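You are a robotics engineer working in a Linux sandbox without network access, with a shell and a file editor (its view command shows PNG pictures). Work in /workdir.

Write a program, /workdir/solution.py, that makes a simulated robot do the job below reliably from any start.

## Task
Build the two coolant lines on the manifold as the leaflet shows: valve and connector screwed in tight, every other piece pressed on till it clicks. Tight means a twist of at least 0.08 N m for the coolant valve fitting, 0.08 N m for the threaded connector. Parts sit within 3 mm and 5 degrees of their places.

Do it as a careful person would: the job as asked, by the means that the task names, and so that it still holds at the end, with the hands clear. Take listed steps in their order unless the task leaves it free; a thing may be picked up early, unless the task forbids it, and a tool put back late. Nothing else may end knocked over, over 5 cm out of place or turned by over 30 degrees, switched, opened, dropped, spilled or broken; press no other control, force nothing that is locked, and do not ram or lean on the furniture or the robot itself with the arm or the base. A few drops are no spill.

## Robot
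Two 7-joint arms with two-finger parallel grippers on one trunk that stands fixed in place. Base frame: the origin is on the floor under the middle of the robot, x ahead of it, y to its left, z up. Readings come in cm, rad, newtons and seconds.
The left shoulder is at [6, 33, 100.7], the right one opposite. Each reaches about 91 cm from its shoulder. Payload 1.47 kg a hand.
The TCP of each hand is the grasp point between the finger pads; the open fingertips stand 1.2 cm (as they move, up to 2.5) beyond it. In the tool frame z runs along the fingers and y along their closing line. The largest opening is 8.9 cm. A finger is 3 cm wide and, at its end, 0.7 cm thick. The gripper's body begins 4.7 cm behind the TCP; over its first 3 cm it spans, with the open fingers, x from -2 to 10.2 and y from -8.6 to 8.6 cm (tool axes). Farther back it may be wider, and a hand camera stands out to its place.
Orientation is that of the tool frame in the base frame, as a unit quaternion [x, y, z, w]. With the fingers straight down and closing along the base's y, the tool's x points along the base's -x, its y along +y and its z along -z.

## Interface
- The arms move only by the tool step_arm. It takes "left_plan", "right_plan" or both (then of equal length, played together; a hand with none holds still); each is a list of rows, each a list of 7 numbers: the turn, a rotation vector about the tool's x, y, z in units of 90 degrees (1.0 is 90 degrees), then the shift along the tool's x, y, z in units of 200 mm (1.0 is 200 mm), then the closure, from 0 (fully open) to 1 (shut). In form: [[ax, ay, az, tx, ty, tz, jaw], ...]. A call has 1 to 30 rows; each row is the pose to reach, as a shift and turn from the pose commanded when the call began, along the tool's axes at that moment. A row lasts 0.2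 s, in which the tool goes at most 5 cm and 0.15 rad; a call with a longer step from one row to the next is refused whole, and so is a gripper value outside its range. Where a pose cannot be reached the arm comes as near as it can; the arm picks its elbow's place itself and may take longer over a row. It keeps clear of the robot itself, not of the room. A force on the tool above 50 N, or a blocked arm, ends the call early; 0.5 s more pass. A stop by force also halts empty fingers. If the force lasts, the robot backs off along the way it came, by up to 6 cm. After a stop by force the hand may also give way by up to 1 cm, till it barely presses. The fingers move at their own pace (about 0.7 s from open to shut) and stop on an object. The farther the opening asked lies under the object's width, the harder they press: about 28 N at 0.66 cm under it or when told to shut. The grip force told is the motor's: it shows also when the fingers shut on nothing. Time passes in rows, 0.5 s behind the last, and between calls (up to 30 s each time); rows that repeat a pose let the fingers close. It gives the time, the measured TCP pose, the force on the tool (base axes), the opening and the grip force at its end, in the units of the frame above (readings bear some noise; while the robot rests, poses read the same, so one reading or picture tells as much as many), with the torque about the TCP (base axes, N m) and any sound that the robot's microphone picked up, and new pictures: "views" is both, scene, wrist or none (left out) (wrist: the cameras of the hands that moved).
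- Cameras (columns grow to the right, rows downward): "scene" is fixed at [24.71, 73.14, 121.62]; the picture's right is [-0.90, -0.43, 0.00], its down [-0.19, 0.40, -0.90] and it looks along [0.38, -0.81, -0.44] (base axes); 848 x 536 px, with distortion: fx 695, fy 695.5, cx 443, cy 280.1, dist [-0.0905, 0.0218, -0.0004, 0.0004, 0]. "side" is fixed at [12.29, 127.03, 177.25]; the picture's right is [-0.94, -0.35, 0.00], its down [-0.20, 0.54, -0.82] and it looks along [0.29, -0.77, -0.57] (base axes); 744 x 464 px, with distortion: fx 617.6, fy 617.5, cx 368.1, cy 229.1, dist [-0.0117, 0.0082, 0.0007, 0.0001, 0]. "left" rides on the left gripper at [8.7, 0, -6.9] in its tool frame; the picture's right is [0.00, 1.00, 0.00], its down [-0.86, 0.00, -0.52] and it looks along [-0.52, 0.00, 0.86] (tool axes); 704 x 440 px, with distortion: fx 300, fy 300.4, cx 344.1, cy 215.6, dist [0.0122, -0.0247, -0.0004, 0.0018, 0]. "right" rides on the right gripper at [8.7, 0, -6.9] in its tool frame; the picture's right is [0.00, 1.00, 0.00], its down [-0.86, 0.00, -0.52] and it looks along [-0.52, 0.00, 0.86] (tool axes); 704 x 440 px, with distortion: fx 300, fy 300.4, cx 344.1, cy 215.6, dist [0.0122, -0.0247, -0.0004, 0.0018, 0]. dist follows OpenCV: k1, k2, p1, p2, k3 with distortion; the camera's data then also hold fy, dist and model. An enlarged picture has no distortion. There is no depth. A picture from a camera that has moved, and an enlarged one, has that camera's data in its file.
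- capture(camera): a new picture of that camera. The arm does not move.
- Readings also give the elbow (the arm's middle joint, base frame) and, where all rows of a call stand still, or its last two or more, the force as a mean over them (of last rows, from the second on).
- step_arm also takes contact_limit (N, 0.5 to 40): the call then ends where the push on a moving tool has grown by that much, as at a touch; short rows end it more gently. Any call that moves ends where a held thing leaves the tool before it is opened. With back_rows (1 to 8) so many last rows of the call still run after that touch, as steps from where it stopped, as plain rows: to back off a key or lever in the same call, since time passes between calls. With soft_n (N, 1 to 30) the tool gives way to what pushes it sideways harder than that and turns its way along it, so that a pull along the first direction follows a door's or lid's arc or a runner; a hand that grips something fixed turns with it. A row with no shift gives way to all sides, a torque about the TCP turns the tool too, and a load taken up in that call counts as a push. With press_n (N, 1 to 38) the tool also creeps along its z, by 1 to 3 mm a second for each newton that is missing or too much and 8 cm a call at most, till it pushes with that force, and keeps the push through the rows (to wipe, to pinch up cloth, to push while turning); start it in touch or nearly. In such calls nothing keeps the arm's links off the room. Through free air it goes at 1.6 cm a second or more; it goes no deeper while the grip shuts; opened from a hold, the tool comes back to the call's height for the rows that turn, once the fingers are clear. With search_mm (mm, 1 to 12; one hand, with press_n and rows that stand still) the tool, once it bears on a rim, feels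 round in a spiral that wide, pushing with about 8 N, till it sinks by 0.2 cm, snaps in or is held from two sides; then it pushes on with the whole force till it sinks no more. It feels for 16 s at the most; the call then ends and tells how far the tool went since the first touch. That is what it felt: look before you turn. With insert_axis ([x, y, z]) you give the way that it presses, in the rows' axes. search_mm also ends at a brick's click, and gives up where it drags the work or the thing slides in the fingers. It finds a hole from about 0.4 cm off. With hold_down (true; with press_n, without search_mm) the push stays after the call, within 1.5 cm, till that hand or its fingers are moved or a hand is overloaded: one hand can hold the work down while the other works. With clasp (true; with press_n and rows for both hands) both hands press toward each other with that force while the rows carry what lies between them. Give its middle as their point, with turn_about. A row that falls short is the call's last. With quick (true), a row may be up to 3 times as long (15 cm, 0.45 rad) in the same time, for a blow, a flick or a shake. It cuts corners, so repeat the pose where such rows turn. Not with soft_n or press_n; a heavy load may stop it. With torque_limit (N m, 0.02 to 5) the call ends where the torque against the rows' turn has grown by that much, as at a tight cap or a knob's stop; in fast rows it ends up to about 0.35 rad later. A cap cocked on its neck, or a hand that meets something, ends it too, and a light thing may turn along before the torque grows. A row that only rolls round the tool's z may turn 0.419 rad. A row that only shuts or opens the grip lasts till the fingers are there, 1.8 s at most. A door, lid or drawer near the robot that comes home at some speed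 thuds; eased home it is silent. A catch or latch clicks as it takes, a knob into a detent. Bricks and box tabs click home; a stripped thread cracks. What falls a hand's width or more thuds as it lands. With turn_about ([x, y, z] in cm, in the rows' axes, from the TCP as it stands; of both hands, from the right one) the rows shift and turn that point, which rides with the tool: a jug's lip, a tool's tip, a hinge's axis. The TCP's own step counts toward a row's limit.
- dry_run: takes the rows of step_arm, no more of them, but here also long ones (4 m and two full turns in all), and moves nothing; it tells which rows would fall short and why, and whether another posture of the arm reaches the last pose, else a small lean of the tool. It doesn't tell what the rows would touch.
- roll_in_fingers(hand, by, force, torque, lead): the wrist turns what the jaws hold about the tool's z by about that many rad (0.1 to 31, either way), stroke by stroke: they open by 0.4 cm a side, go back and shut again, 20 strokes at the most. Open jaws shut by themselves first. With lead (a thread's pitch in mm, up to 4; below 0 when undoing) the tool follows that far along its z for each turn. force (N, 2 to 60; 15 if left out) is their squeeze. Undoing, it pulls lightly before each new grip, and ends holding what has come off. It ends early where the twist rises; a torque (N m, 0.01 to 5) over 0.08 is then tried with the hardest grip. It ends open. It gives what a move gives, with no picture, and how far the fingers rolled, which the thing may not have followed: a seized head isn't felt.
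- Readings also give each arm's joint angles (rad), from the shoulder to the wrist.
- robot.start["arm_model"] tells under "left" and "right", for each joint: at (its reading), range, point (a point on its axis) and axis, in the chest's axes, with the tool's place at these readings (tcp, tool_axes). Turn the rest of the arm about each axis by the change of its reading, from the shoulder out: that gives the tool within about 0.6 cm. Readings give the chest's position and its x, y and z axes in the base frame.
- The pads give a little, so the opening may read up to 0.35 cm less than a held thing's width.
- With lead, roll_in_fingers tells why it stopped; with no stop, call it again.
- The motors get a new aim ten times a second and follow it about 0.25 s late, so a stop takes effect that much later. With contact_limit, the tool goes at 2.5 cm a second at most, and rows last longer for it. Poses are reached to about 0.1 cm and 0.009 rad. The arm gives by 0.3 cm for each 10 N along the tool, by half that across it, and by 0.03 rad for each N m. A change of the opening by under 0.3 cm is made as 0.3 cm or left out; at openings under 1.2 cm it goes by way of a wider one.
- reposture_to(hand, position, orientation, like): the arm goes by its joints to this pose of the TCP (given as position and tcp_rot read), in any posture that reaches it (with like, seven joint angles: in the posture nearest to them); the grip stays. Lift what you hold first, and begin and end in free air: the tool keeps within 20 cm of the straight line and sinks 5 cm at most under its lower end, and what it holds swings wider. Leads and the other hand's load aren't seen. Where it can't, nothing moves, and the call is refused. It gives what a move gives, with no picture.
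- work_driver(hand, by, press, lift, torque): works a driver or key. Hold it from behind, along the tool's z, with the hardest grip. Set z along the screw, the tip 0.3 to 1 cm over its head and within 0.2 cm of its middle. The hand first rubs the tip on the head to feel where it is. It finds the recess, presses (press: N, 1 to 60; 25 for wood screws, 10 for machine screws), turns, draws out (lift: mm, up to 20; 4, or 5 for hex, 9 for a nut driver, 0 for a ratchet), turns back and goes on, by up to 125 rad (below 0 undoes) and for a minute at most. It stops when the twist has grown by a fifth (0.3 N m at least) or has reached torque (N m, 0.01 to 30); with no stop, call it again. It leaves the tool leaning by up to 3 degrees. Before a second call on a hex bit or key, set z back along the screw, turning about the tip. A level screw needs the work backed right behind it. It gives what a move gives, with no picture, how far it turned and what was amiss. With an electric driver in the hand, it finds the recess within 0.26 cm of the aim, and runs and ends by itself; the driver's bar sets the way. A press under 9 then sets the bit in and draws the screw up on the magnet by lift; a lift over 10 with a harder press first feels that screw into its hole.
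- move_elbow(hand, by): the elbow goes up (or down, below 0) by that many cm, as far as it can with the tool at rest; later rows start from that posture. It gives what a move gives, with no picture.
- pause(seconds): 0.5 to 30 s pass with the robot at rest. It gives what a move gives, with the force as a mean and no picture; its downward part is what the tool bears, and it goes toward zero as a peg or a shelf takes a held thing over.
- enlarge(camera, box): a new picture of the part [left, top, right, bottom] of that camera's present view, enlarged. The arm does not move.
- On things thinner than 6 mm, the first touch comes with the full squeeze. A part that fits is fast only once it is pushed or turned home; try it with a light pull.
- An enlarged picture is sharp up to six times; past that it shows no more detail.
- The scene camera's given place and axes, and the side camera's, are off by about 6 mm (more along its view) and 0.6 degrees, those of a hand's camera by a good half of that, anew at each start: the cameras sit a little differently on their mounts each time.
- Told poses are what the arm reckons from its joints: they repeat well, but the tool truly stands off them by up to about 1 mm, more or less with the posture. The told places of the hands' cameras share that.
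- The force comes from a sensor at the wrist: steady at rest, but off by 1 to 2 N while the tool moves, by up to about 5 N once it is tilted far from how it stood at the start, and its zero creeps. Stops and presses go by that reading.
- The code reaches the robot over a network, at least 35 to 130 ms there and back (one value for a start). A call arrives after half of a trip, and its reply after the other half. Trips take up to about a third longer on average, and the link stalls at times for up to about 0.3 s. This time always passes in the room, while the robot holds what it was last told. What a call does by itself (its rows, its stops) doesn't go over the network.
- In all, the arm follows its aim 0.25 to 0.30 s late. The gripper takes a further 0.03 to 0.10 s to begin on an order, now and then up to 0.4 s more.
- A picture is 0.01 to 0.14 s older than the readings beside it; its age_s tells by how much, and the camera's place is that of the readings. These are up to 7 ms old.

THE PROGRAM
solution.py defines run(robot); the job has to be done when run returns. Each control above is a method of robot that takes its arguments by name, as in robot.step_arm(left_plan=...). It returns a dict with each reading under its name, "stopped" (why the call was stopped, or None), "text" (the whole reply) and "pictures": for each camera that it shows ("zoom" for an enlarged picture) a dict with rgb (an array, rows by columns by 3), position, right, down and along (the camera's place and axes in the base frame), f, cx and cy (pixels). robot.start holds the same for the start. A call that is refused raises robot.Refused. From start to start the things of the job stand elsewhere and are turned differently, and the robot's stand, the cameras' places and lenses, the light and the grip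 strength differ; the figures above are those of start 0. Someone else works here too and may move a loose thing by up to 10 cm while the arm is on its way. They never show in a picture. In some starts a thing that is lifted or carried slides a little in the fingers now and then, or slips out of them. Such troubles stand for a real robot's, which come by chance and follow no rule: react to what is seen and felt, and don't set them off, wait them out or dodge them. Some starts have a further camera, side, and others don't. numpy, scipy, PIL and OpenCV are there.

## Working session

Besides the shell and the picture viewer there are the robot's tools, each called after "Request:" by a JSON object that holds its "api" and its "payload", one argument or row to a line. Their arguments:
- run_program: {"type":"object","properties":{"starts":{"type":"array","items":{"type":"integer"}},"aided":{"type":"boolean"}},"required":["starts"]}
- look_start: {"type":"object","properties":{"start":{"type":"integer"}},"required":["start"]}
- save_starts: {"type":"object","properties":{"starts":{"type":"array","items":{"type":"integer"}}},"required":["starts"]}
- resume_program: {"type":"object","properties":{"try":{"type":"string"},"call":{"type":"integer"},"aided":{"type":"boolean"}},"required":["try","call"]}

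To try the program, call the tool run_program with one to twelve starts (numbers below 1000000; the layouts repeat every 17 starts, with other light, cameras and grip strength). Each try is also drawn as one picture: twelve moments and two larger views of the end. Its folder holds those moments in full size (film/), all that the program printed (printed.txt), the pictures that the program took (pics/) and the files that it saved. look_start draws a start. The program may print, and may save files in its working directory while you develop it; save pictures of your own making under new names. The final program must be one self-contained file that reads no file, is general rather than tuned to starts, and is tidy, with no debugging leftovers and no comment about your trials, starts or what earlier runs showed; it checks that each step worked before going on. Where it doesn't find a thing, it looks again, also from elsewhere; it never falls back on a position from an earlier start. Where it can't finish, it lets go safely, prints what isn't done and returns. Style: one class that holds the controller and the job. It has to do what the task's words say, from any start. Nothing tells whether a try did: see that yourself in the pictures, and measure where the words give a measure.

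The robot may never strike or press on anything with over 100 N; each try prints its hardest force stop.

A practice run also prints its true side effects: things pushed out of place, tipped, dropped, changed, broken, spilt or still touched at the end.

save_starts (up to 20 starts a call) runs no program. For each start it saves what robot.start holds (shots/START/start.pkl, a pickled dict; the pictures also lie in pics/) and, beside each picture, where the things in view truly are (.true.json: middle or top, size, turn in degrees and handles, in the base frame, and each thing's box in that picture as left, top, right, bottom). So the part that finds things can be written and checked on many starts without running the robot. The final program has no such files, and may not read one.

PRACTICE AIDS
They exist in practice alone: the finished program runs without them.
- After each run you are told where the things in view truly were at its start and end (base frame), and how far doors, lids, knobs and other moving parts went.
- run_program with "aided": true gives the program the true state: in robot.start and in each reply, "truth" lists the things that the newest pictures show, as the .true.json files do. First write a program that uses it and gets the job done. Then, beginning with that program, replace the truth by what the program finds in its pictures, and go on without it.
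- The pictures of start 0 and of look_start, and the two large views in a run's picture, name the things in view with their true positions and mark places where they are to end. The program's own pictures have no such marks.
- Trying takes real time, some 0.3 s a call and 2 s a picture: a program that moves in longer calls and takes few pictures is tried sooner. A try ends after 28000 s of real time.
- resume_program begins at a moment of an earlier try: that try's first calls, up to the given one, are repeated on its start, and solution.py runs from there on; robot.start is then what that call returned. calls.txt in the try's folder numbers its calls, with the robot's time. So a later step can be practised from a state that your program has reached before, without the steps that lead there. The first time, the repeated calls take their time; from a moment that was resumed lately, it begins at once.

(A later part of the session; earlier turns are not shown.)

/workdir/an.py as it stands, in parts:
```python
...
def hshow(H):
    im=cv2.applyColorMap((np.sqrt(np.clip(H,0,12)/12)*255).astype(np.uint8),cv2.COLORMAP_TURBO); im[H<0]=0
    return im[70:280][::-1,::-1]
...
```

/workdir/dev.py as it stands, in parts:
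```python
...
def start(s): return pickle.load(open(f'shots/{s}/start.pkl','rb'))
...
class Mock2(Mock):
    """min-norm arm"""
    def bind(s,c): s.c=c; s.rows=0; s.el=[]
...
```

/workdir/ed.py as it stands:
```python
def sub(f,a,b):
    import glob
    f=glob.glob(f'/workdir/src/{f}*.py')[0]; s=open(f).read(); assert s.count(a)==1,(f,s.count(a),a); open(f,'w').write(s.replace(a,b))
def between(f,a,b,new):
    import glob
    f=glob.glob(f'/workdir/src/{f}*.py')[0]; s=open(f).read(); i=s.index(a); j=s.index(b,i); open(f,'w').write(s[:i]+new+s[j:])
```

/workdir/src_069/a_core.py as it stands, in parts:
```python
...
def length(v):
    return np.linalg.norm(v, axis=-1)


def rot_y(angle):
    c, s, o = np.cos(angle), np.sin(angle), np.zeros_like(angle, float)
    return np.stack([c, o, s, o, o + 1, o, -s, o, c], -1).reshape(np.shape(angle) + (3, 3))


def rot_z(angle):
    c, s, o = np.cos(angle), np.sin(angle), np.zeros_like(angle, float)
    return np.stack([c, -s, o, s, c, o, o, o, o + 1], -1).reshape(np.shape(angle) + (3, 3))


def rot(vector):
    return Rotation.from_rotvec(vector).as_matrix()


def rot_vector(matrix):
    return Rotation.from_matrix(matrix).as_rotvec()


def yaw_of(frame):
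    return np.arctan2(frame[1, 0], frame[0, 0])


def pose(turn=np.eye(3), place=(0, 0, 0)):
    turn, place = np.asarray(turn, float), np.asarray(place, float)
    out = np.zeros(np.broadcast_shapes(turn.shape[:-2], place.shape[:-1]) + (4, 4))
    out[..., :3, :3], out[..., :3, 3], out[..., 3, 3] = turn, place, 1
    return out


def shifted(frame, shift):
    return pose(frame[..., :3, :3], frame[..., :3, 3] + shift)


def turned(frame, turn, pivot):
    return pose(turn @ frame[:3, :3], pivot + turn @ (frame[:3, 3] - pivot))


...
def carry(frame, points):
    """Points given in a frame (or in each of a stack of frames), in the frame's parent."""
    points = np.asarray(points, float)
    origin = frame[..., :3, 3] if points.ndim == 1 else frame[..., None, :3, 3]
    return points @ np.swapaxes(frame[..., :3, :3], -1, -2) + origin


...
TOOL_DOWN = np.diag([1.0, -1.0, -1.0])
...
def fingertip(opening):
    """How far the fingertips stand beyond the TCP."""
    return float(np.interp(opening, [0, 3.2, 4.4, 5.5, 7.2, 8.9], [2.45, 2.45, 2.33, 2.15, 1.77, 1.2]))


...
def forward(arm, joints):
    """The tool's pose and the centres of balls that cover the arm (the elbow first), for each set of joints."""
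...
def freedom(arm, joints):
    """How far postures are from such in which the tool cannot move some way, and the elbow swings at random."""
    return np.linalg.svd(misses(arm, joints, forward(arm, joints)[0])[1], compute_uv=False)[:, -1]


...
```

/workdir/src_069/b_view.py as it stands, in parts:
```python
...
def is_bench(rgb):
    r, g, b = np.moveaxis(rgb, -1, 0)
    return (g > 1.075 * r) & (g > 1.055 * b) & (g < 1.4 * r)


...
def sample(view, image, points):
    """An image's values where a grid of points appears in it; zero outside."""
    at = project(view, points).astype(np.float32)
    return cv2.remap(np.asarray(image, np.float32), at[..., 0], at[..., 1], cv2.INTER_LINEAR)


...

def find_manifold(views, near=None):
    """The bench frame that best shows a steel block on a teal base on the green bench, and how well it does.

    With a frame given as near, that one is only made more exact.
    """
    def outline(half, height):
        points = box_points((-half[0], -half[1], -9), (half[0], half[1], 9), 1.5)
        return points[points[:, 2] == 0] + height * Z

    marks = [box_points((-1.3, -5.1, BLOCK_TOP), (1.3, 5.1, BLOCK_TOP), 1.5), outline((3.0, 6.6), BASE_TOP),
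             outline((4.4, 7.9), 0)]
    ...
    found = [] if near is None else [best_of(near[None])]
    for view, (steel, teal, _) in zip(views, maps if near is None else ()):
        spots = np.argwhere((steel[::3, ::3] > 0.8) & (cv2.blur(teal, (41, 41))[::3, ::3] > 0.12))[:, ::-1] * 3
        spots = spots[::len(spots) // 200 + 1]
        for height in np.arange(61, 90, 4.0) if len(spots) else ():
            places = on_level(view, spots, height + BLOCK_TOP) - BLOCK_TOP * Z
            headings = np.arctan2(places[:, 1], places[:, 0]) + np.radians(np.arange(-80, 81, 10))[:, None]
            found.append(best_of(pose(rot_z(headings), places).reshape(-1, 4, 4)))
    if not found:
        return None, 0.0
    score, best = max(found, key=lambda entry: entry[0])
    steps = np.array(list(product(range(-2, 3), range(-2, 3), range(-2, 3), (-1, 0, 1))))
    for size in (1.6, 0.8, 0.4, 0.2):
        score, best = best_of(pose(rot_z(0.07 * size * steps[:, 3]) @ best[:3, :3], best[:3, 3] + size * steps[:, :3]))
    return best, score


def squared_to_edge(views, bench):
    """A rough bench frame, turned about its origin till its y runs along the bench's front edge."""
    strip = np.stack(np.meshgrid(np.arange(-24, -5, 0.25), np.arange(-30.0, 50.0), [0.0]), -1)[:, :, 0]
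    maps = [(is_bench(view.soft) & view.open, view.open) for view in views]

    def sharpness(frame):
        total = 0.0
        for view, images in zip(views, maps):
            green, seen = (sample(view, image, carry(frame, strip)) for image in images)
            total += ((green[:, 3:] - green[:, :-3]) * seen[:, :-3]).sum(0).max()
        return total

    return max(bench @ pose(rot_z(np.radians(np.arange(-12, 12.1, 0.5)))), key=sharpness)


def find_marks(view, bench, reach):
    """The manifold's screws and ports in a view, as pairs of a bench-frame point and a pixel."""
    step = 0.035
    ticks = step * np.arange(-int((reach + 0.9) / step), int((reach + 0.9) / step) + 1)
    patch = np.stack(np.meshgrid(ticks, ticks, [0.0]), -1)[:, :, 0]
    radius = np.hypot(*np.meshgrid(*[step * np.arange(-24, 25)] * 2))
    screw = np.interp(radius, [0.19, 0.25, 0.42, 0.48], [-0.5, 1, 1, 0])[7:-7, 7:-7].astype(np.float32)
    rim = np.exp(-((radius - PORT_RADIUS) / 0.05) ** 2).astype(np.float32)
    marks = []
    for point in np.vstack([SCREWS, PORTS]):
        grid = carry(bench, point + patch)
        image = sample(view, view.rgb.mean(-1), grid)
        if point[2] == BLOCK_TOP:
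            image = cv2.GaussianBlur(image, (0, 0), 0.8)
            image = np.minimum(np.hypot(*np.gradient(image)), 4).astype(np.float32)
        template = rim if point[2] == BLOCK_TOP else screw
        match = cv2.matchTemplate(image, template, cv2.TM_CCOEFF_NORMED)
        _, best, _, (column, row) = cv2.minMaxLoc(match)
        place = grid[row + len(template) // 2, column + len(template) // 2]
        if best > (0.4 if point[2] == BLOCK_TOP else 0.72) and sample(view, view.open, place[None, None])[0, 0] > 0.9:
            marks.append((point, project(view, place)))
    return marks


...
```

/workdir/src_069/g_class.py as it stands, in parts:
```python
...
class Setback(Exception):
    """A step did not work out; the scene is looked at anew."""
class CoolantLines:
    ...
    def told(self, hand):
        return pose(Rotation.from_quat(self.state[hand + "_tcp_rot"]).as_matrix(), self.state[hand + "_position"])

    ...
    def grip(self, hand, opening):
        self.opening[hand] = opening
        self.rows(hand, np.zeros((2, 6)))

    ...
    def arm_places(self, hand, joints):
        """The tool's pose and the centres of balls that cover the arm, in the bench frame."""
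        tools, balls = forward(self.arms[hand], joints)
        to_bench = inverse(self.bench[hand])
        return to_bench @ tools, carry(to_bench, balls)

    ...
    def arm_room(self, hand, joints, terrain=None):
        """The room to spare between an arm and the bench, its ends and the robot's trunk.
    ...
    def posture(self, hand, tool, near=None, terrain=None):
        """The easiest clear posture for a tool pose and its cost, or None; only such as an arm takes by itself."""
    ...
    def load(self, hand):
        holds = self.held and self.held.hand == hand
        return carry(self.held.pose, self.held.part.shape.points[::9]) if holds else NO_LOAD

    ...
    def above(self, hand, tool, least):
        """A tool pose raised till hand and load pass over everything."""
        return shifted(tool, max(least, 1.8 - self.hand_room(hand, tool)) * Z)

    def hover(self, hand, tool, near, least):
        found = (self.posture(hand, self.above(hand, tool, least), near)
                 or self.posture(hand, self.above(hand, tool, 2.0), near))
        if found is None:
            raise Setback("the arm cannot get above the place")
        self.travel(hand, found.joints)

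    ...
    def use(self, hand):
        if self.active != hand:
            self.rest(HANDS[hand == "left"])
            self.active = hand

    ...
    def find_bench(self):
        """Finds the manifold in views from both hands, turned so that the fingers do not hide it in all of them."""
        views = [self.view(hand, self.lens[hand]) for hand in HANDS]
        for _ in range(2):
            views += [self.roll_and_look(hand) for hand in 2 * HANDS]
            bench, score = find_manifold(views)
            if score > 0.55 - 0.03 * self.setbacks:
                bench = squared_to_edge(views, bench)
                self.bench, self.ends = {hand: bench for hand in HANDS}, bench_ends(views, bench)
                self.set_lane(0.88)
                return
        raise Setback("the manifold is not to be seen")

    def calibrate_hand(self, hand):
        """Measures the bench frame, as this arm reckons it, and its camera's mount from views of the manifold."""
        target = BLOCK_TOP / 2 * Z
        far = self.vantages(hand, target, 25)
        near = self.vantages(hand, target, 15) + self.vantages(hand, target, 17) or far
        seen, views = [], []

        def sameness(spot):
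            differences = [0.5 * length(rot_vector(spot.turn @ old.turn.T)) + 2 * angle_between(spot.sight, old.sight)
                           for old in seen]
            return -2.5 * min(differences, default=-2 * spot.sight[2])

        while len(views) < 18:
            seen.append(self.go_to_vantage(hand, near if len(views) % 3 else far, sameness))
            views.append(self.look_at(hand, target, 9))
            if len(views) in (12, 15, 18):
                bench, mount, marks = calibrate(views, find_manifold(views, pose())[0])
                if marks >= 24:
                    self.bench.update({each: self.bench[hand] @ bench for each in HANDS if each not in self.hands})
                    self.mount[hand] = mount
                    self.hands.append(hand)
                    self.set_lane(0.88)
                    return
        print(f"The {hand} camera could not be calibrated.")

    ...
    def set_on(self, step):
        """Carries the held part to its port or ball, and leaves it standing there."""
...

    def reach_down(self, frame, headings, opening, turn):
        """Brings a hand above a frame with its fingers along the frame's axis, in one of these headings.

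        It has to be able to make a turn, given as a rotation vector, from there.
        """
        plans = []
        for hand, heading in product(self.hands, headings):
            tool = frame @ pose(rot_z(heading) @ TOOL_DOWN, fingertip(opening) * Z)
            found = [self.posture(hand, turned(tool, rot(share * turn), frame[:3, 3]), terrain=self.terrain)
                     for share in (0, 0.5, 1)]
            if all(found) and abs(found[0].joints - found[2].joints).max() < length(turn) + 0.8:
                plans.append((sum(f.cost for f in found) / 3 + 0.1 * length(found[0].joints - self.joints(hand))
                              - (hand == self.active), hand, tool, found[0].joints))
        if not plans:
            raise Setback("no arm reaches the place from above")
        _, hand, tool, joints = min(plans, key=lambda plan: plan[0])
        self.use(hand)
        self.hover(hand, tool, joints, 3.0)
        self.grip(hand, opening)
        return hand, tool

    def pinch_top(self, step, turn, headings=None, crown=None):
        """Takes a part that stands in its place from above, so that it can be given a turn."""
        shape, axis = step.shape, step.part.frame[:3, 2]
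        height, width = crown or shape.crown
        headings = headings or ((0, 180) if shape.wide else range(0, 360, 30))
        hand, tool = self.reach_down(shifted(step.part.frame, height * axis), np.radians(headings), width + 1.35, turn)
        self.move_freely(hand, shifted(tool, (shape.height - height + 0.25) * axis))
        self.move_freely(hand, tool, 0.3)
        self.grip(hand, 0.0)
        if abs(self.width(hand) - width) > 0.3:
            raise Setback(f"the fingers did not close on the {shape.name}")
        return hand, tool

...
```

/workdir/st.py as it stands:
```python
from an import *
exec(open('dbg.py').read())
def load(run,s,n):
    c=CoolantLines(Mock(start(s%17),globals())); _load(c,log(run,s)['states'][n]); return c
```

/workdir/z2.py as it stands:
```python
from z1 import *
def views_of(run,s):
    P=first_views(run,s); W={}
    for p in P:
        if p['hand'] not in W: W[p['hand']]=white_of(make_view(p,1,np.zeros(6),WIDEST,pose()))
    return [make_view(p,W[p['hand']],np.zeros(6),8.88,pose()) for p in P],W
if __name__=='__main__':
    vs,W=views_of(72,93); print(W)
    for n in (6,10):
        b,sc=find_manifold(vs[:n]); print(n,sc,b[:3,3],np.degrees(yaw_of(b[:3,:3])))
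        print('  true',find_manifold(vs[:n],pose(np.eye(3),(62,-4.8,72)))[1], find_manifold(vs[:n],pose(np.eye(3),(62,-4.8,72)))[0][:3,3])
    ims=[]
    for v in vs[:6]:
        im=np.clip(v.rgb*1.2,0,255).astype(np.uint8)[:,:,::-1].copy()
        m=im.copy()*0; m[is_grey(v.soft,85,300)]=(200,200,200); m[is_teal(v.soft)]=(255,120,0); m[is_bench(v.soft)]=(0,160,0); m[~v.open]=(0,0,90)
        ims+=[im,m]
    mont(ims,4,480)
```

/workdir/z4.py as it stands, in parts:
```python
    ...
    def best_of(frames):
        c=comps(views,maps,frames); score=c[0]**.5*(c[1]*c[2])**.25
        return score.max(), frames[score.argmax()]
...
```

View /workdir/v/a.png

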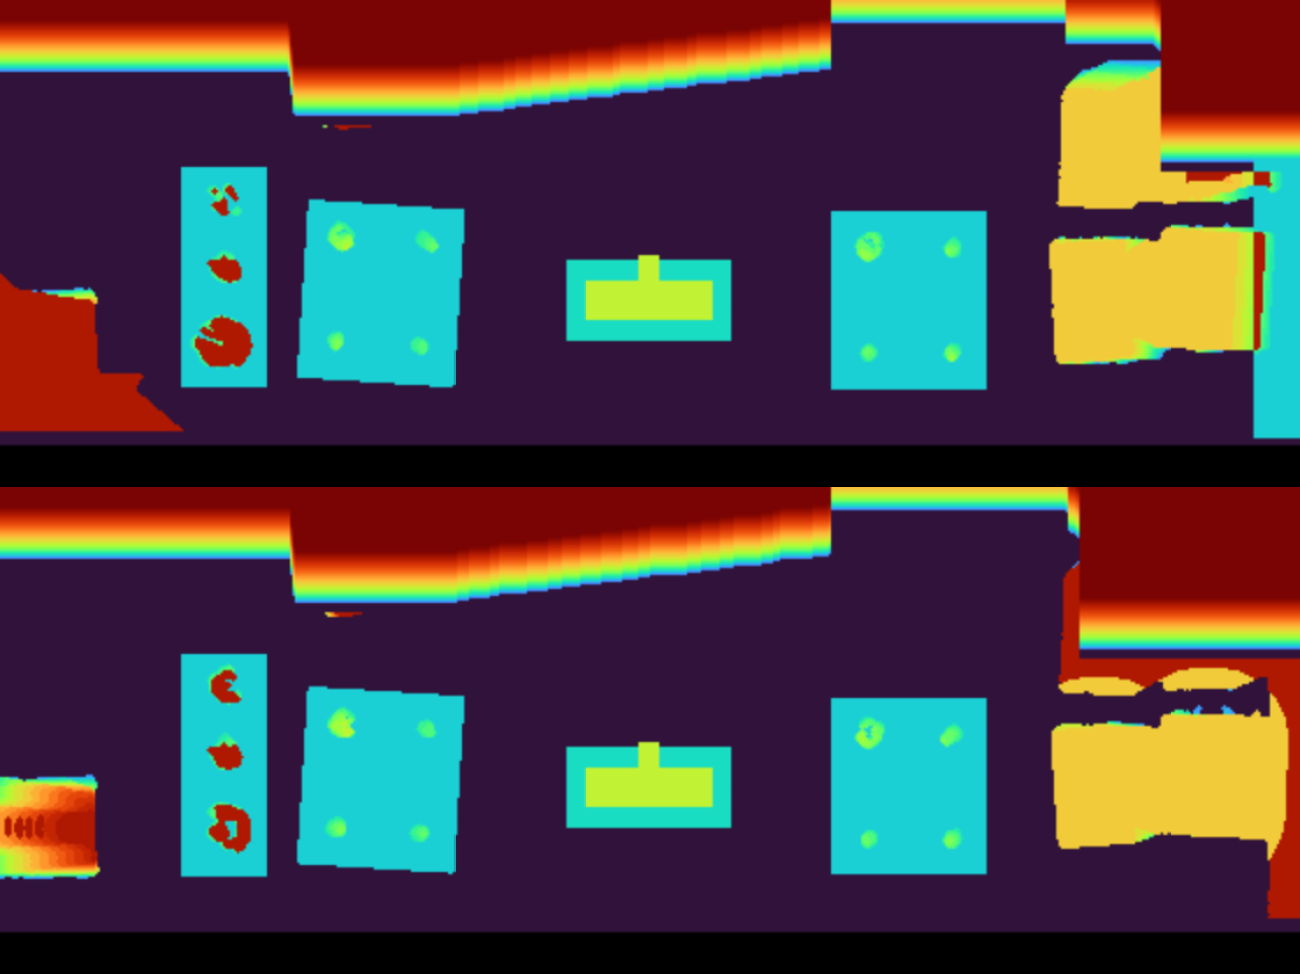

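```bash
cd /workdir && cat ed.py; grep -n "def postures" -A48 src/a_core.py; cat > z6.py <<'E'
from ed import *
sub('b','''def find_manifold(views, near=None):
    """The bench frame that best shows a steel block on a teal base on the green bench, and how well it does.
''','''def manifold_places(views, near=None):
    """Frames that show a steel block on a teal base on the green bench, each with how well it does.
''')
sub('b','''    if not found:
        return None, 0.0
    score, best = max(found, key=lambda entry: entry[0])
    steps = np.array(list(product(range(-2, 3), range(-2, 3), range(-2, 3), (-1, 0, 1))))
    for size in (1.6, 0.8, 0.4, 0.2):
        score, best = best_of(pose(rot_z(0.07 * size * steps[:, 3]) @ best[:3, :3], best[:3, 3] + size * steps[:, :3]))
    return best, score
''','''    steps, exact = np.array(list(product(range(-2, 3), range(-2, 3), range(-2, 3), (-1, 0, 1)))), []
    for score, frame in sorted(found, key=lambda entry: -entry[0]):
        if len(exact) < 8 and all(length(frame[:3, 3] - other[:3, 3]) > 3 for other, _ in exact):
            for size in (1.6, 0.8, 0.4, 0.2):
                turns = rot_z(0.07 * size * steps[:, 3]) @ frame[:3, :3]
                score, frame = best_of(pose(turns, frame[:3, 3] + size * steps[:, :3]))
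            exact.append((frame, score))
    return exact
''')
between('b','def squared_to_edge','def find_marks','''def squared_to_edge(views, bench):
    """A rough bench frame, turned till its y runs along the bench's front edge, and how clearly that edge shows."""
    strip = np.stack(np.meshgrid(np.arange(-24, -5, 0.25), np.arange(-30.0, 50.0), [0.0]), -1)[:, :, 0]
    maps = [(is_bench(view.soft) & view.open, view.open) for view in views]

    def sharpness(frame):
        edge, in_view = 0.0, 10.0
        for view, images in zip(views, maps):
            green, seen = (sample(view, image, carry(frame, strip)) for image in images)
            edge += ((green[:, 3:] - green[:, :-3]) * seen[:, :-3]).sum(0).max()
            in_view += seen.sum(0).mean()
        return edge, in_view

    frames = bench @ pose(rot_z(np.radians(np.arange(-12, 12.1, 0.5))))
    edges, in_view = np.transpose([sharpness(frame) for frame in frames])
    return frames[edges.argmax()], min(1.0, edges.max() / in_view[edges.argmax()])


def find_manifold(views):
    """The frame of the manifold, which stands square to the bench's front edge, and how well the views bear it out."""
    found = [(None, 0.0)]
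    for place, score in manifold_places(views):
        frame, edge = squared_to_edge(views, place)
        found.append((frame, score * min(1.0, 0.4 + edge)))
    return max(found, key=lambda entry: entry[1])


''')
sub('g','''                bench = squared_to_edge(views, bench)
''','')
sub('g','find_manifold(views, pose())[0])','manifold_places(views, pose())[0][0])')
sub('g','score > 0.55 - 0.03 * self.setbacks','score > 0.5 - 0.03 * self.setbacks')
E
python z6.py; grep -n "find_manifold\|def find_marks" src/*.py; cat > z7.py <<'E'
from z2 import *
LAY=pickle.load(open('/tmp/lay.pkl','rb'))
def one(a):
    run,s,n=a; vs,W=views_of(run,s); vs=vs[:n]; t=time.process_time(); r=[(b,sc,*squared_to_edge(vs,b)) for b,sc in manifold_places(vs)]
    return f'{s} {n} {time.process_time()-t:.0f}s '+' | '.join(f"{sc:.2f} e{e:.2f} {(b[:3,3]-LAY[s%17]).round().astype(int).tolist()} {np.degrees(yaw_of(f[:3,:3])):.0f}" for b,sc,f,e in r)
CASES=[(72,93,10),(68,78,10),(72,93,6),(68,78,6),(72,91,6),(72,90,6),(68,83,6),(68,82,6),(72,97,6),(72,94,6)]
if __name__=='__main__':
    from multiprocessing import Pool
    for r in Pool(2).imap(one,CASES): print(r,flush=True)
E
export OMP_NUM_THREADS=1 OPENBLAS_NUM_THREADS=1; time python z7.py
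```

```text
def sub(f,a,b):
    import glob
    f=glob.glob(f'/workdir/src/{f}*.py')[0]; s=open(f).read(); assert s.count(a)==1,(f,s.count(a),a); open(f,'w').write(s.replace(a,b))
def between(f,a,b,new):
    import glob
    f=glob.glob(f'/workdir/src/{f}*.py')[0]; s=open(f).read(); i=s.index(a); j=s.index(b,i); open(f,'w').write(s[:i]+new+s[j:])
157:def postures(arm, tool, finer=None):
158-    """Joint sets that put the tool at a pose, in closed form for a range of angles of the last joint.
159-
160-    These are taken more finely where few of them fit, or where the upper arm is upright and swivels fast.
161-    """
162-    q7 = np.linspace(-2.9, 2.9, 117) if finer is None else finer
163-    last = tool[:3, :3] @ arm.tool.T @ rot_z(-q7)
164-    span = tool[:3, 3] - last @ arm.last - arm.shoulder
165-    a, b = length(arm.upper), length(arm.fore)
166-    cosine = (length(span) ** 2 - a * a - b * b) / (2 * a * b)
167-    q4 = arm.straight + np.arccos(np.clip(cosine, -1, 1))
168-    folded = arm.upper + rot_y(q4) @ arm.fore
169-    slant, span = np.arctan2(folded[:, 0], folded[:, 2]), unit(span)
170-    along = (last[:, :, 1] * span).sum(1)
171-    across = unit(last[:, :, 1] - along[:, None] * span)
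172-    swivel = -along / np.tan(q4 - slant) / np.sqrt(np.maximum(1 - along ** 2, 1e-9))
173-    ok = (abs(cosine) < 0.96) & (abs(swivel) < 1)
174-    closer = (q7[ok, None] + [-0.025, -0.0125, 0, 0.0125]).ravel()
175-    if finer is None and 0 < ok.sum() < 30:
176-        return postures(arm, tool, closer)
177-    q7, last, q4, slant, span, across, swivel = (v[ok] for v in (q7, last, q4, slant, span, across, swivel[:, None]))
178-    found = []
179-    for side, flip in product((1, -1), (1, -1)):
180-        normal = swivel * across + side * np.sqrt(1 - swivel ** 2) * np.cross(span, across)
181-        upper = np.stack([normal, np.cross(span, normal), span], -1) @ rot_y(-slant)
182-        wrist = np.swapaxes(upper @ rot_y(q4), 1, 2) @ last
183-        found.append(np.stack([np.arctan2(flip * upper[:, 1, 2], flip * upper[:, 0, 2]),
184-                               flip * np.arccos(np.clip(upper[:, 2, 2], -1, 1)),
185-                               np.arctan2(flip * upper[:, 2, 1], -flip * upper[:, 2, 0]), q4,
186-                               np.arctan2(-wrist[:, 0, 1], wrist[:, 1, 1]),
187-                               np.arctan2(-wrist[:, 2, 0], wrist[:, 2, 2]), q7], -1))
188-    joints = np.concatenate(found) * arm.sign
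189-    if finer is None and (abs(joints[:, 1]) < 0.08).any():
190-        return postures(arm, tool, closer)
191-    allowed = ((joints > arm.limits[0] + 0.14) & (joints < arm.limits[1] - 0.14)).all(1)
192-    return joints[allowed & (joints[:, 1] * arm.sign[1] > -0.9) & (abs(joints[:, 2]) < 0.7)]
193-
194-
195-def strain(arm, joints):
196-    """How awkward postures are: twisted, near a joint's end, stretched out or with too many axes in line."""
197-    room = np.minimum(joints - arm.limits[0], arm.limits[1] - joints)
198-    bend = joints[..., 3] - arm.straight
199-    return (5 * (np.maximum(0, 0.6 - room) ** 2).sum(-1) + 8 * np.maximum(0, 0.75 - bend) ** 2
200-            + joints ** 2 @ [0, 0, 0.5, 0, 0.3, 0, 0.04]
201-            + 1.5 * np.exp(-(joints[..., 1] ** 2 + joints[..., 5] ** 2) / 0.25))
202-
203-
204-def misses(arm, joints, tools):
205-    """How far joint sets miss tool poses, and how that shrinks as each joint turns."""
src/b_view.py:151:def find_manifold(views):
src/b_view.py:160:def find_marks(view, bench, reach):
src/g_class.py:472:            bench, score = find_manifold(views)
93 10 27s 0.60 e0.25 [2, -47, -3] -82 | 0.56 e0.11 [17, 47, 5] 124 | 0.55 e0.97 [1, 2, -3] 0 | 0.55 e0.96 [1, 2, -3] 0 | 0.55 e0.10 [16, 46, 6] 100 | 0.56 e0.11 [17, 46, 5] 124 | 0.56 e0.11 [17, 46, 5] 124 | 0.57 e0.26 [5, -47, -6] -82
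78 10 27s 0.67 e1.00 [0, 1, 1] -0 | 0.67 e1.00 [-1, 0, 1] -0 | 0.67 e1.00 [0, 0, 0] 0 | 0.67 e1.00 [0, 0, 0] -0 | 0.56 e0.15 [17, 44, 5] -35 | 0.56 e0.15 [16, 43, 6] -35 | 0.56 e0.15 [16, 44, 5] -34 | 0.67 e1.00 [0, 1, 1] 0
93 6 11s 0.55 e0.96 [1, -1, -2] 0 | 0.55 e0.09 [14, 46, 7] 113 | 0.55 e0.09 [13, 45, 7] 100 | 0.55 e0.10 [15, 46, 6] 119 | 0.55 e0.11 [16, 46, 5] 124 | 0.54 e0.10 [17, 47, 4] 99 | 0.57 e0.25 [3, -47, -3] -82 | 0.54 e0.12 [18, 47, 4] 124
78 6 11s 0.65 e1.00 [0, 0, 0] -0 | 0.64 e1.00 [0, 0, 1] -0 | 0.65 e1.00 [0, 0, 0] -0 | 0.63 e1.00 [0, 0, 1] -0 | 0.53 e0.18 [12, 40, 8] -36 | 0.54 e0.18 [14, 43, 6] -41 | 0.53 e0.18 [11, 40, 8] -35 | 0.55 e0.16 [18, 46, 4] -38
91 6 12s 0.68 e0.94 [0, 0, 0] -44 | 0.68 e0.95 [0, 0, -1] -45 | 0.68 e0.95 [0, 0, 0] -45 | 0.68 e0.95 [0, 0, -1] -45 | 0.55 e0.13 [45, 20, 5] 87 | 0.68 e0.94 [0, 0, -1] -45 | 0.54 e0.13 [41, 21, 7] 87 | 0.54 e0.13 [41, 21, 7] 87
90 6 11s 0.62 e0.99 [-1, 0, 1] 0 | 0.62 e0.98 [-1, 0, 1] 0 | 0.59 e0.98 [0, 0, 0] 0 | 0.62 e0.98 [-1, 0, 1] 0 | 0.62 e0.99 [-1, 0, 1] 0 | 0.62 e0.98 [-1, 0, 1] 0 | 0.62 e0.99 [-1, 0, 1] 0 | 0.62 e0.99 [-1, 0, 1] 0
83 6 12s 0.63 e0.99 [0, 0, 0] -0 | 0.62 e0.99 [0, 0, 0] -0 | 0.53 e0.10 [12, 41, 9] -42 | 0.63 e0.99 [0, 0, 0] -0 | 0.52 e0.10 [16, 45, 6] -44 | 0.63 e0.99 [0, 0, 0] -0 | 0.64 e0.99 [0, 0, 0] -0 | 0.52 e0.09 [9, 40, 11] -43
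82 6 13s 0.64 e0.96 [0, 0, 0] -0 | 0.64 e0.96 [0, 0, 0] -0 | 0.64 e0.95 [0, 0, 0] -0 | 0.64 e0.95 [0, 0, 0] -0 | 0.64 e0.96 [0, 0, 0] -0 | 0.64 e0.93 [0, 0, 0] -0 | 0.50 e0.27 [9, 46, 11] 88 | 0.49 e0.33 [19, 48, 5] 88
97 6 13s 0.73 e0.98 [0, 0, 0] -0 | 0.73 e0.99 [0, 0, 0] -0 | 0.73 e0.99 [0, 0, 0] -0 | 0.72 e0.98 [0, 0, 0] 0 | 0.72 e0.97 [0, 0, 0] 0 | 0.72 e0.99 [0, 0, 0] 0 | 0.69 e0.98 [1, 0, -1] -0 | 0.69 e0.97 [1, 0, -1] -0
94 6 12s 0.68 e0.93 [0, 0, 1] -45 | 0.68 e0.92 [0, 0, 1] -45 | 0.68 e0.92 [0, 0, 1] -45 | 0.68 e0.92 [0, 0, 1] -45 | 0.68 e0.91 [0, 0, 1] -45 | 0.68 e0.92 [0, 0, 1] -45 | 0.49 e0.13 [42, 20, 9] 83 | 0.48 e0.12 [34, 22, 12] 84
real	1m22.396s
user	2m35.852s
sys	0m0.865s
```

```bash
cd /workdir; cat > z8.py <<'E'
from ed import *
sub('b','len(exact) < 8 and all(length(frame[:3, 3] - other[:3, 3]) > 3 for','len(exact) < 14 and all(length(frame[:3, 3] - other[:3, 3]) > 3 for')
sub('b','score * min(1.0, 0.4 + edge))','score * edge)')
sub('g','score > 0.5 - 0.03 * self.setbacks','score > 0.45 - 0.03 * self.setbacks')
between('g','    def reach_down','    def pinch_top','''    def reach_down(self, frame, headings, opening, turn, slants):
        """Brings a hand above a frame with its fingers along the frame's axis, in one of these headings.

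        It has to be able to make a turn, given as a rotation vector, from there. At the end of the arms' reach, the
        fingers lean about their closing line by the least of these slants that will do.
        """
        for slant in slants:
            plans = []
            for hand, heading, lean in product(self.hands, headings, {slant, -slant}):
                attitude = rot_z(heading) @ TOOL_DOWN @ rot_y(lean)
                tool = frame @ pose(attitude, -fingertip(opening) * attitude[:, 2])
                tools = [turned(tool, rot(share * turn), frame[:3, 3]) for share in (0, 0.5, 1)]
                found = [self.posture(hand, each, terrain=self.terrain) for each in tools]
                if (all(found) and abs(found[0].joints - found[2].joints).max() < length(turn) + 0.8
                        and self.posture(hand, self.above(hand, tool, 2.0), terrain=self.terrain)):
                    plans.append((sum(f.cost for f in found) / 3 + 0.1 * length(found[0].joints - self.joints(hand))
                                  - (hand == self.active), hand, tool, found[0].joints))
            if plans:
                _, hand, tool, joints = min(plans, key=lambda plan: plan[0])
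                self.use(hand)
                self.hover(hand, tool, joints, 3.0)
                self.grip(hand, opening)
                return hand, tool
        raise Setback("no arm reaches the place from above")

''')
sub('g','''        hand, tool = self.reach_down(shifted(step.part.frame, height * axis), np.radians(headings), width + 1.35, turn)
''','''        hand, tool = self.reach_down(shifted(step.part.frame, height * axis), np.radians(headings), width + 1.35, turn,
                                     (0, 0.06, 0.12, 0.2) if step.below else (0,))
''')
E
python z8.py; awk 'length>120 {print FILENAME": "FNR}' src/*.py; cat > z9.py <<'E'
from st import *
for n in (969,1029,1086):
    c=load(72,99,n); step=c.steps[4]
    c.robot=M=Mock2(start(99%17),globals()); M.bind(c)
    c.grip=lambda h,o:(c.opening.__setitem__(h,o),c.state.__setitem__(h+'_gripper_width',o or 1.12 and step.shape.crown[1]))
    stands=step.part.frame; turn=rot_vector(step.frame[:3,:3]@stands[:3,:3].T)
    t=time.process_time(); h,tool=c.pinch_top(step,turn); print(n,turn,h,tool[:3,2],tool[:3,3],stands[:3,2],c.joints(h),time.process_time()-t)
E
python z9.py; sed -n '204,275p' src/a_core.py; grep -n "def unmapped_bench" -A14 src/e_map.py
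```

```text
969 [ 0.03  -0.036  0.   ] left [ 0.016 -0.06  -0.998] [ 0.035 -5.393 17.191] [0.036 0.03  0.999] [ 0.349  0.891  0.264  0.97  -0.168  1.258  0.037] 0.7055418630000001
1029 [ 0.039 -0.039  0.   ] right [ 0.013 -0.009 -1.   ] [ 0.048 -5.5   17.146] [0.039 0.039 0.998] [ 0.477  0.909  0.039  0.908 -0.046  1.319 -0.014] 0.4899119490000001
1086 [ 0.043 -0.055  0.   ] right [-0.003 -0.013 -1.   ] [ 0.117 -5.484 17.17 ] [0.055 0.043 0.998] [ 0.435  0.945  0.13   0.845 -0.117  1.366  0.011] 0.6202940049999999
def misses(arm, joints, tools):
    """How far joint sets miss tool poses, and how that shrinks as each joint turns."""
    now = forward(arm, joints[:, None] + np.vstack([np.zeros(7), 1e-4 * np.eye(7)]))[0]
    turn = tools[:, None, :3, :3] @ np.swapaxes(now[..., :3, :3], -1, -2)
    miss = np.concatenate([(tools[:, None, :3, 3] - now[..., :3, 3]) / 15,
                           rot_vector(turn.reshape(-1, 3, 3)).reshape(-1, 8, 3)], -1)
    return miss[:, 0], (miss[:, :1] - miss[:, 1:]) / 1e-4


def freedom(arm, joints):
    """How far postures are from such in which the tool cannot move some way, and the elbow swings at random."""
    return np.linalg.svd(misses(arm, joints, forward(arm, joints)[0])[1], compute_uv=False)[:, -1]


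def steer(arm, joints, tools, rounds=8):
    """Joint sets near the given ones that come as near to the tool poses as they can."""
    def least_step(slope, miss):
        return (slope @ np.linalg.solve(np.swapaxes(slope, 1, 2) @ slope + 0.004 * np.eye(6), miss[..., None]))[..., 0]

    low, high = arm.limits + [[0.1], [-0.1]]
    low[3] = arm.straight + 0.25
    low, high = np.minimum(low, joints), np.maximum(high, joints)
    for _ in range(rounds):
        miss, slope = misses(arm, joints, tools)
        step = least_step(slope, miss)
        pinned = (joints <= low) & (step < 0) | (joints >= high) & (step > 0)
        if pinned.any():
            step = least_step(slope * ~pinned[..., None], miss)
        joints = np.clip(joints + step * 0.25 / np.maximum(0.25, abs(step).max(1, keepdims=True)), low, high)
    return joints


def homing(arm, joints, goal, places, shares):
    """The postures on a way toward a goal posture, with the TCP at these places as these shares of it are done.

    An arm that is led by its tool moves its joints as little as it can, so it ends with its elbow elsewhere. Each
    turn of the tool is chosen from the posture that the arm then has, so that the wrist bends the goal's way.
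    """
    way = [joints]
    for place, before, share in zip(places[1:], shares, shares[1:]):
        wish = way[-1] + (goal - way[-1]) * (share - before) / max(1 - before, 1e-6)
        wish[:4] = steer(arm, wish[None], pose(forward(arm, wish)[0][:3, :3], place)[None], 2)[0, :4]
        turn = rot_vector(forward(arm, goal)[0][:3, :3] @ forward(arm, wish)[0][:3, :3].T)
        tool = pose(rot(turn * np.clip(3 * share - 2, 0, 1) ** 2) @ forward(arm, wish)[0][:3, :3], place)
        way.append(steer(arm, way[-1][None], tool[None], 3)[0])
    way.append(steer(arm, way[-1][None], forward(arm, goal)[0][None])[0])
    return np.array(way)


def in_steps(corners, shares, swing):
    """Places along corners, each with the share of a swing of the joints that is done there, in small even steps."""
    effort = np.cumsum([0, *(length(np.diff(corners, axis=0)) / 3 + np.diff(shares) * swing / 0.12)])
    at = np.linspace(0, effort[-1], int(effort[-1]) + 3)
    places = np.stack([np.interp(at, effort, column) for column in np.transpose(corners)], -1)
    return places, np.interp(at, effort, shares)


def apart(a, b):
    """The distance and the angle between poses."""
    cosine = ((a[..., :3, :3] * b[..., :3, :3]).sum((-1, -2)) - 1) / 2
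    return length((a - b)[..., :3, 3]), np.arccos(np.clip(cosine, -1, 1))


def in_strides(arm, way):
    """A way of postures taken anew, so that the tool goes in even strides of at most 2.5 cm and 0.11 rad."""
    way = np.vstack([np.linspace(a, b, 4, endpoint=False) for a, b in zip(way, way[1:])] + [way[-1]])
    tools = forward(arm, way)[0]
    distance, angle = apart(tools[:-1], tools[1:])
    effort = np.cumsum([0, *np.max([distance / 2.5, angle / 0.11, abs(np.diff(way, axis=0)).max(1) / 0.15], 0) + 1e-6])
    at = np.linspace(0, effort[-1], int(effort[-1]) + 2)
    return np.stack([np.interp(at, effort, column) for column in way.T], -1)

67:def unmapped_bench():
68-    """What is assumed of a bench not yet looked at: low things all over it, and a leaflet at the back."""
69-    return np.where(BACK < -16, VOID, np.maximum(np.where(BESIDE < 26, 6, TALLEST), (BACK - 14) * LEAFLET_SLOPE))
70-
71-
72-def find_boards(views, area):
73-    """The cells that flat dark boards cover."""
74-    dark = share_of(views, [is_grey(view.soft, *BOARD_LIGHT) for view in views], BOARD_TOP) > 0.65
75-    boards = np.zeros(BACK.shape, np.uint8)
76-    for patch in patches_of(opened(dark & area, 0.6)):
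77-        box = cv2.minAreaRect(np.argwhere(patch)[:, ::-1].astype(np.float32))
78-        if patch.sum() * CELL ** 2 > 60 and patch.sum() > 0.6 * np.prod(box[1]):
79-            corners = cv2.boxPoints((box[0], np.add(box[1], 1), box[2]))
80-            cv2.fillConvexPoly(boards, np.round(corners * 16).astype(np.int32), 1, shift=4)
81-    return boards > 0
```

```bash
cd /workdir && cat > z10.py <<'E'
from st import *
np.set_printoptions(precision=2,suppress=True,linewidth=200)
def probe(run,s,n,what):
    c=load(run,s,n); c.robot=M=Mock2(start(s%17),globals()); M.bind(c)
    ga=c.go_along
    def go_along(h,way):
        print('way',len(way),'lane',c.lane)
        for q in way: 
            T,b=c.arm_places(h,q); print('  ',q,T[:3,3],'room',round(float(c.arm_room(h,q)),1),'free',round(float(freedom(c.arms[h],q)),2),'elbow',b[0],'low',b[:,2].min().round(1))
        raise SystemExit
    c.go_along=go_along
    try: what(c)
    except SystemExit: pass
    return c
c=probe(72,98,454,lambda c:c.set_on(c.steps[1]))
E
python z10.py; grep -n "^\[45[56]\]" runs/072_start98/trace.txt | cut -c1-420;  grep -n "^\[142[12]\]" runs/072_start95/trace.txt | cut -c1-420; grep -l "leant" runs/06[38]*/trace.txt runs/072*/trace.txt
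```

```text
way 23 lane (np.float64(-39.5), np.float64(61.5))
334:[455]    step r  p[  8.38 -13.32   7.81] F[-0.1  0.3  0.5] Tz-0.03 w2.21 g28.4   aim-p[-0.   -0.01 -0.06] n11 q[-0.26  0.74  0.42  2.   -0.37 -0.23 -0.86]
335:[456]    step r  p[ 5.85 -6.49  9.06] F[0.  0.3 0.8] Tz-0.02 w2.21 g27.5 the right forearm leant on something, up to 49 N hardest press of base, trunk or arm so far: 42 N stops so far: 1 stopped in row 11 (right hand): the arm was blocked (forearm on something outside)  aim-p[0. 0. 0.] n12 q[-0.53  1.29  0.75  1.97 -0.73 -0.84 -0.56]
336:[456] !! Setback: the arm did not get through: stopped in row 11 (right hand): the arm was blocked (forearm on something outside); the commanded pose is now the measured one.
337:[456] > recover 
1155:[1421]    step r  p[-19.12 -24.33  36.03] F[1.2 1.3 0.9] Tz-0.08 w4.29 g0.1 the right forearm leant on something, up to 18 N stops so far: 1 stopped in row 7 (right hand): the arm was blocked  aim-p[0. 0. 0.] n7 q[ 0.74 -0.45 -0.11  2.38  2.17 -0.41 -1.04]
1156:[1421] !! Setback: the arm did not get through: stopped in row 7 (right hand): the arm was blocked; the commanded pose is now the measured one.
1157:[1421] > recover 
1158:[1422]    step r {'contact_limit': 15} p[-19.   -23.25  36.59] F[1.2 0.4 0.9] Tz0.0 w4.33 g0.0 the right forearm leant on something, up to 60 N hardest press of base, trunk or arm so far: 59 N stops so far: 2 stopped in row 2 (right hand): the arm was blocked (forearm on something outside)  aim-p[0. 0. 0.] n2 q[ 0.76 -0.42 -0.09  2.34  2.17 -0.44 -1.02]
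1159:[1422] > survey 
runs/063_start75/trace.txt
runs/068_start82/trace.txt
runs/072_start93/trace.txt
runs/072_start95/trace.txt
runs/072_start98/trace.txtTraceback (most recent call last):
  File "/workdir/z10.py", line 15, in <module>
    c=probe(72,98,454,lambda c:c.set_on(c.steps[1]))
  File "/workdir/z10.py", line 12, in probe
    try: what(c)
         ~~~~^^^
  File "/workdir/z10.py", line 15, in <lambda>
    c=probe(72,98,454,lambda c:c.set_on(c.steps[1]))
                               ~~~~~~~~^^^^^^^^^^^^
  File "<string>", line 878, in set_on
  File "<string>", line 386, in hover
  File "<string>", line 340, in travel
  File "/workdir/z10.py", line 9, in go_along
    T,b=c.arm_places(h,q); print('  ',q,T[:3,3],'room',round(float(c.arm_room(h,q)),1),'free',round(float(freedom(c.arms[h],q)),2),'elbow',b[0],'low',b[:,2].min().round(1))
                                                                                                          ~~~~~~~^^^^^^^^^^^^^
  File "<string>", line 215, in freedom
  File "<string>", line 206, in misses
ValueError: operands could not be broadcast together with shapes (7,1) (8,7) 
```

```bash
cd /workdir && sed -i 's/freedom(c.arms\[h\],q))/freedom(c.arms[h],q[None])[0])/' z10.py && cat >> z10.py <<'E'
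print('actual end',c.arm_places('right',np.array([-0.53,1.29,0.75,1.97,-0.73,-0.84,-0.56]))[1].round(1).tolist(), c.arm_room('right',np.array([-0.53,1.29,0.75,1.97,-0.73,-0.84,-0.56])))
cv2.imwrite('v/a.png',cv2.resize(hshow(c.ground),None,fx=2,fy=2))
c=load(72,95,1412); 
for q in ([0.88,1.04,0.1,1.26,1.25,-1.01,-0.85],[-0.17,-0.56,0.77,2.52,1.87,-0.1,-0.79],[0.74,-0.45,-0.11,2.38,2.17,-0.41,-1.04]):
    q=np.array(q); print(forward(c.arms['right'],q)[1].round(0).tolist(),c.arm_room('right',q))
print(forward(c.arms['left'],c.joints('left'))[1].round(0).tolist(),c.told('left')[:3,3])
E
python z10.py; grep -n "leant" runs/063_start75/trace.txt runs/068_start82/trace.txt | cut -c1-330; sed -n '110,156p' src/a_core.py
```

```text
way 23 lane (np.float64(-39.5), np.float64(61.5))
   [ 0.02  0.96  0.29  1.11 -0.44  1.2  -1.2 ] [ 10.03 -19.14   7.76] room 13.4 free 0.28 elbow [-29.13 -26.11  41.51] low 26.0
   [-0.01  0.89  0.3   1.26 -0.44  1.05 -1.16] [ 10.03 -19.14   7.75] room 12.5 free 0.32 elbow [-30.05 -27.    43.4 ] low 26.1
   [-0.05  0.83  0.31  1.39 -0.45  0.91 -1.11] [ 10.03 -19.14   7.75] room 11.7 free 0.36 elbow [-30.98 -27.83  44.97] low 26.1
   [-0.08  0.78  0.31  1.5  -0.45  0.76 -1.06] [ 10.02 -19.14   7.75] room 10.9 free 0.39 elbow [-31.83 -28.57  46.21] low 25.9
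   [-0.12  0.74  0.32  1.61 -0.44  0.62 -1.02] [ 10.   -19.14   7.76] room 10.2 free 0.4 elbow [-32.56 -29.27  47.15] low 25.7
   [-0.15  0.71  0.32  1.7  -0.44  0.47 -0.99] [  9.93 -18.88   7.75] room 9.6 free 0.39 elbow [-33.13 -29.87  47.82] low 25.3
   [-0.17  0.69  0.33  1.78 -0.43  0.33 -0.95] [  9.62 -17.74   7.75] room 9.3 free 0.34 elbow [-33.54 -30.18  48.26] low 24.8
   [-0.19  0.68  0.35  1.85 -0.42  0.18 -0.92] [  9.3  -16.59   7.75] room 8.9 free 0.3 elbow [-33.72 -30.56  48.43] low 24.1
   [-0.21  0.69  0.37  1.91 -0.41  0.04 -0.9 ] [  8.98 -15.47   7.75] room 8.5 free 0.27 elbow [-33.66 -31.03  48.3 ] low 23.3
   [-0.24  0.71  0.39  1.96 -0.39 -0.1  -0.88] [  8.68 -14.38   7.75] room 7.9 free 0.25 elbow [-33.38 -31.57  47.88] low 22.4
   [-0.26  0.74  0.42  2.   -0.38 -0.23 -0.86] [  8.38 -13.32   7.75] room 7.4 free 0.25 elbow [-32.91 -32.14  47.2 ] low 20.7
   [-0.28  0.78  0.45  2.03 -0.37 -0.35 -0.84] [  8.08 -12.28   7.75] room 6.8 free 0.26 elbow [-32.3  -32.71  46.27] low 18.8
   [-0.31  0.83  0.49  2.04 -0.38 -0.47 -0.82] [  7.81 -11.27   7.74] room 6.1 free 0.28 elbow [-31.56 -33.36  45.03] low 16.9
   [-0.34  0.9   0.53  2.05 -0.4  -0.57 -0.8 ] [  7.57 -10.44   7.72] room 5.2 free 0.3 elbow [-30.81 -34.33  43.47] low 15.0
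   [-0.38  0.97  0.57  2.04 -0.44 -0.65 -0.77] [ 7.37 -9.74  7.7 ] room 4.0 free 0.32 elbow [-30.12 -35.55  41.6 ] low 13.2
   [-0.43  1.06  0.62  2.02 -0.5  -0.72 -0.74] [ 7.2  -9.13  7.69] room 2.7 free 0.32 elbow [-29.56 -36.8   39.51] low 11.4
   [-0.46  1.14  0.66  2.   -0.57 -0.77 -0.7 ] [ 7.04 -8.57  7.73] room 1.5 free 0.33 elbow [-29.16 -37.99  37.24] low 9.6
   [-0.5   1.23  0.7   1.97 -0.64 -0.81 -0.66] [ 6.87 -7.97  7.76] room 0.5 free 0.32 elbow [-28.9  -39.03  34.8 ] low 7.9
   [-0.52  1.32  0.74  1.93 -0.73 -0.83 -0.6 ] [ 6.61 -7.04  7.76] room -0.3 free 0.31 elbow [-28.77 -39.78  32.23] low 6.2
   [-0.53  1.36  0.77  1.92 -0.78 -0.81 -0.56] [ 5.8  -5.12  7.76] room -0.7 free 0.3 elbow [-28.68 -39.85  31.15] low 5.8
   [-0.54  1.32  0.76  2.02 -0.75 -0.86 -0.59] [ 3.4  -4.85  7.93] room -0.5 free 0.32 elbow [-28.89 -40.04  32.3 ] low 6.3
   [-0.54  1.28  0.75  2.11 -0.71 -0.93 -0.62] [ 0.99 -4.86  8.27] room -0.7 free 0.34 elbow [-29.12 -40.19  33.39] low 6.8
   [-0.55  1.24  0.74  2.21 -0.68 -0.99 -0.65] [-1.36 -4.87  8.88] room -0.8 free 0.36 elbow [-29.39 -40.29  34.54] low 7.5
actual end [[-28.9, -39.9, 33.2], [-20.4, -37.5, 27.9], [-19.0, -32.1, 21.4], [-17.7, -26.6, 15.0], [-16.9, -23.4, 11.1], [-16.1, -20.1, 7.2], [-12.6, -22.2, 13.6], [-8.0, -18.2, 12.5]] -0.3635177871876607
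[[23.0, -11.0, 111.0], [30.0, -3.0, 112.0], [33.0, 2.0, 107.0], [36.0, 8.0, 101.0], [39.0, 11.0, 98.0], [41.0, 14.0, 94.0], [42.0, 9.0, 99.0], [48.0, 9.0, 98.0]] 12.060134045952537
[[-6.0, -27.0, 128.0], [2.0, -21.0, 131.0], [10.0, -19.0, 127.0], [17.0, -17.0, 123.0], [21.0, -15.0, 120.0], [25.0, -14.0, 118.0], [28.0, -21.0, 119.0], [33.0, -20.0, 116.0]] 7.165639342033813
[[0.0, -39.0, 129.0], [8.0, -34.0, 134.0], [14.0, -29.0, 131.0], [21.0, -24.0, 128.0], [24.0, -21.0, 126.0], [28.0, -18.0, 124.0], [28.0, -25.0, 122.0], [33.0, -24.0, 118.0]] -4.380793232932874
[[0.0, 32.0, 130.0], [8.0, 34.0, 136.0], [17.0, 36.0, 134.0], [25.0, 37.0, 132.0], [30.0, 38.0, 131.0], [34.0, 39.0, 130.0], [42.0, 41.0, 130.0], [42.0, 41.0, 124.0]] [ 42.08  41.   104.95]
runs/063_start75/trace.txt:488:[595]    step r  p[ -0.41 -17.29  14.56] F[-0.49  0.07  0.  ] Tz0.01 w8.88 g0.0 the right forearm leant on something, up to 31 N stops so far: 1 stopped in row 1 (right hand): the arm was blocked  aim-p[0. 0. 0.] n9 q[ 0.91 -0.62 -1.03  2.98  1.18 -0.68 -1.05]
runs/063_start75/trace.txt:490:[597]    step r  p[ -0.34 -17.21  14.71] F[-0.99 -0.14  0.  ] Tz0.03 w8.88 g0.1 the right forearm leant on something, up to 6 N stops so far: 1  aim-p[-0.02 -0.04 -0.09] n11 q[ 1.09 -0.25 -1.01  2.77  1.63 -0.66 -1.85]
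runs/063_start75/trace.txt:491:[598]    step r  p[ -0.51 -16.73  14.8 ] F[-0.85  0.    0.2 ] Tz-0.01 w8.88 g0.1 the right forearm leant on something, up to 63 N hardest press of base, trunk or arm so far: 62 N stops so far: 2 stopped in row 12 (right hand): the arm was blocked (forearm on something outside)  aim-p[0. 0. 0.] n12 
runs/068_start82/trace.txt:275:[361]    step l {'press_n': 8, 'search_mm': 4} p[-0.8   4.96  7.02] F[ 0.2 -0.8  0.5] Tz0.06 w3.12 g28.4 the left tool went since the first touch: [0.03, 0.01, -0.04] the left forearm leant on something, up to 25 N stops so far: 1 stopped in row 3 (left hand): the arm was blocked  aim-p[0. 0. 0.] n


@lru_cache(maxsize=None)
def hand_points(opening):
    """Points on the fingers and on the rest of the hand, in the tool frame."""
    side, tip = opening / 2, fingertip(opening)
    finger = np.vstack([box_points((-PAD_HALF, side, tip - PAD_LENGTH), (PAD_HALF, side + PAD_THICK, tip), 0.5),
                        box_points((-0.9, side + 0.9, tip - PAD_LENGTH), (0.9, side + 1.25, tip - 0.9), 0.6)])
    joints = [(side + 0.3, -4.7), (side + 0.3, tip - 4.5), (side + 1.5, tip - 4.4), (side + 4.8, tip - 6.8),
              (side + 4.4, tip - 9)]
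    link = np.array([(x, y, z) for a, b in zip(joints, joints[1:]) for y, z in np.linspace(a, b, 4)
                     for x in (-1.2, 0, 1.2)])
    body = np.vstack([link, link * [1, -1, 1], box_points((-2.4, -5.2, -8), (2.4, 5.2, -4.7), 1.7),
                      box_points((-3.7, -5.2, -15), (3.7, 5.2, -9), 2.1), box_points((-5.8, -2, -12), (-3, 2, -8.2), 2),
                      box_points((7.2, -1.6, -10.1), (11, 1.6, -6.3), 1.9), np.linspace((4, 0, -12), (7, 0, -9.5), 3)])
    return np.vstack([finger, finger * [1, -1, 1]]), body


def arm_geometry(start, hand):
    """The arm's links, found by turning the told joints back to zero."""
    model, chest = start["arm_model"][hand], pose(np.array(start["chest axes"]).T, start["chest position"])
    frame, points, axes = chest, [], []
    for reading, point, axis in zip(model["at"], np.array(model["point"]), unit(model["axis"])):
        points.append(carry(frame, point))
        axes.append(frame[:3, :3] @ axis)
        frame = frame @ turned(pose(), rot(-reading * axis), point)
    tool = frame @ pose(np.array(model["tool_axes"]).T, model["tcp"])
    upper, fore = (points[3] - points[0]) * [1, 0, 1], (points[5] - points[3]) * [1, 0, 1]
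    return Record(shoulder=points[0], upper=upper, fore=fore, last=(tool[:3, 3] - points[5]) * [1, 0, 1],
                  sign=np.sign([axis[2 - i % 2] for i, axis in enumerate(axes)]), tool=np.round(tool[:3, :3]),
                  straight=np.arctan2(upper[0], upper[2]) - np.arctan2(fore[0], fore[2]),
                  limits=np.array(model["range"]).T)


def forward(arm, joints):
    """The tool's pose and the centres of balls that cover the arm (the elbow first), for each set of joints."""
    q = np.moveaxis(np.asarray(joints, float) * arm.sign, -1, 0)
    upper = rot_z(q[0]) @ rot_y(q[1]) @ rot_z(q[2])
    fore = upper @ rot_y(q[3])
    last = fore @ rot_z(q[4]) @ rot_y(q[5])
    elbow = arm.shoulder + upper @ arm.upper
    wrist = elbow + fore @ arm.fore
    balls = [elbow] + [elbow + fore @ (arm.fore * [1, 1, share]) for share in (0.2, 0.45, 0.7, 0.85, 1)]
    balls += [wrist + last @ (arm.last * [1, 1, share]) for share in (0, 0.25)]
    return pose(last @ rot_z(q[6]) @ arm.tool, wrist + last @ arm.last), np.stack(balls, -2)
```

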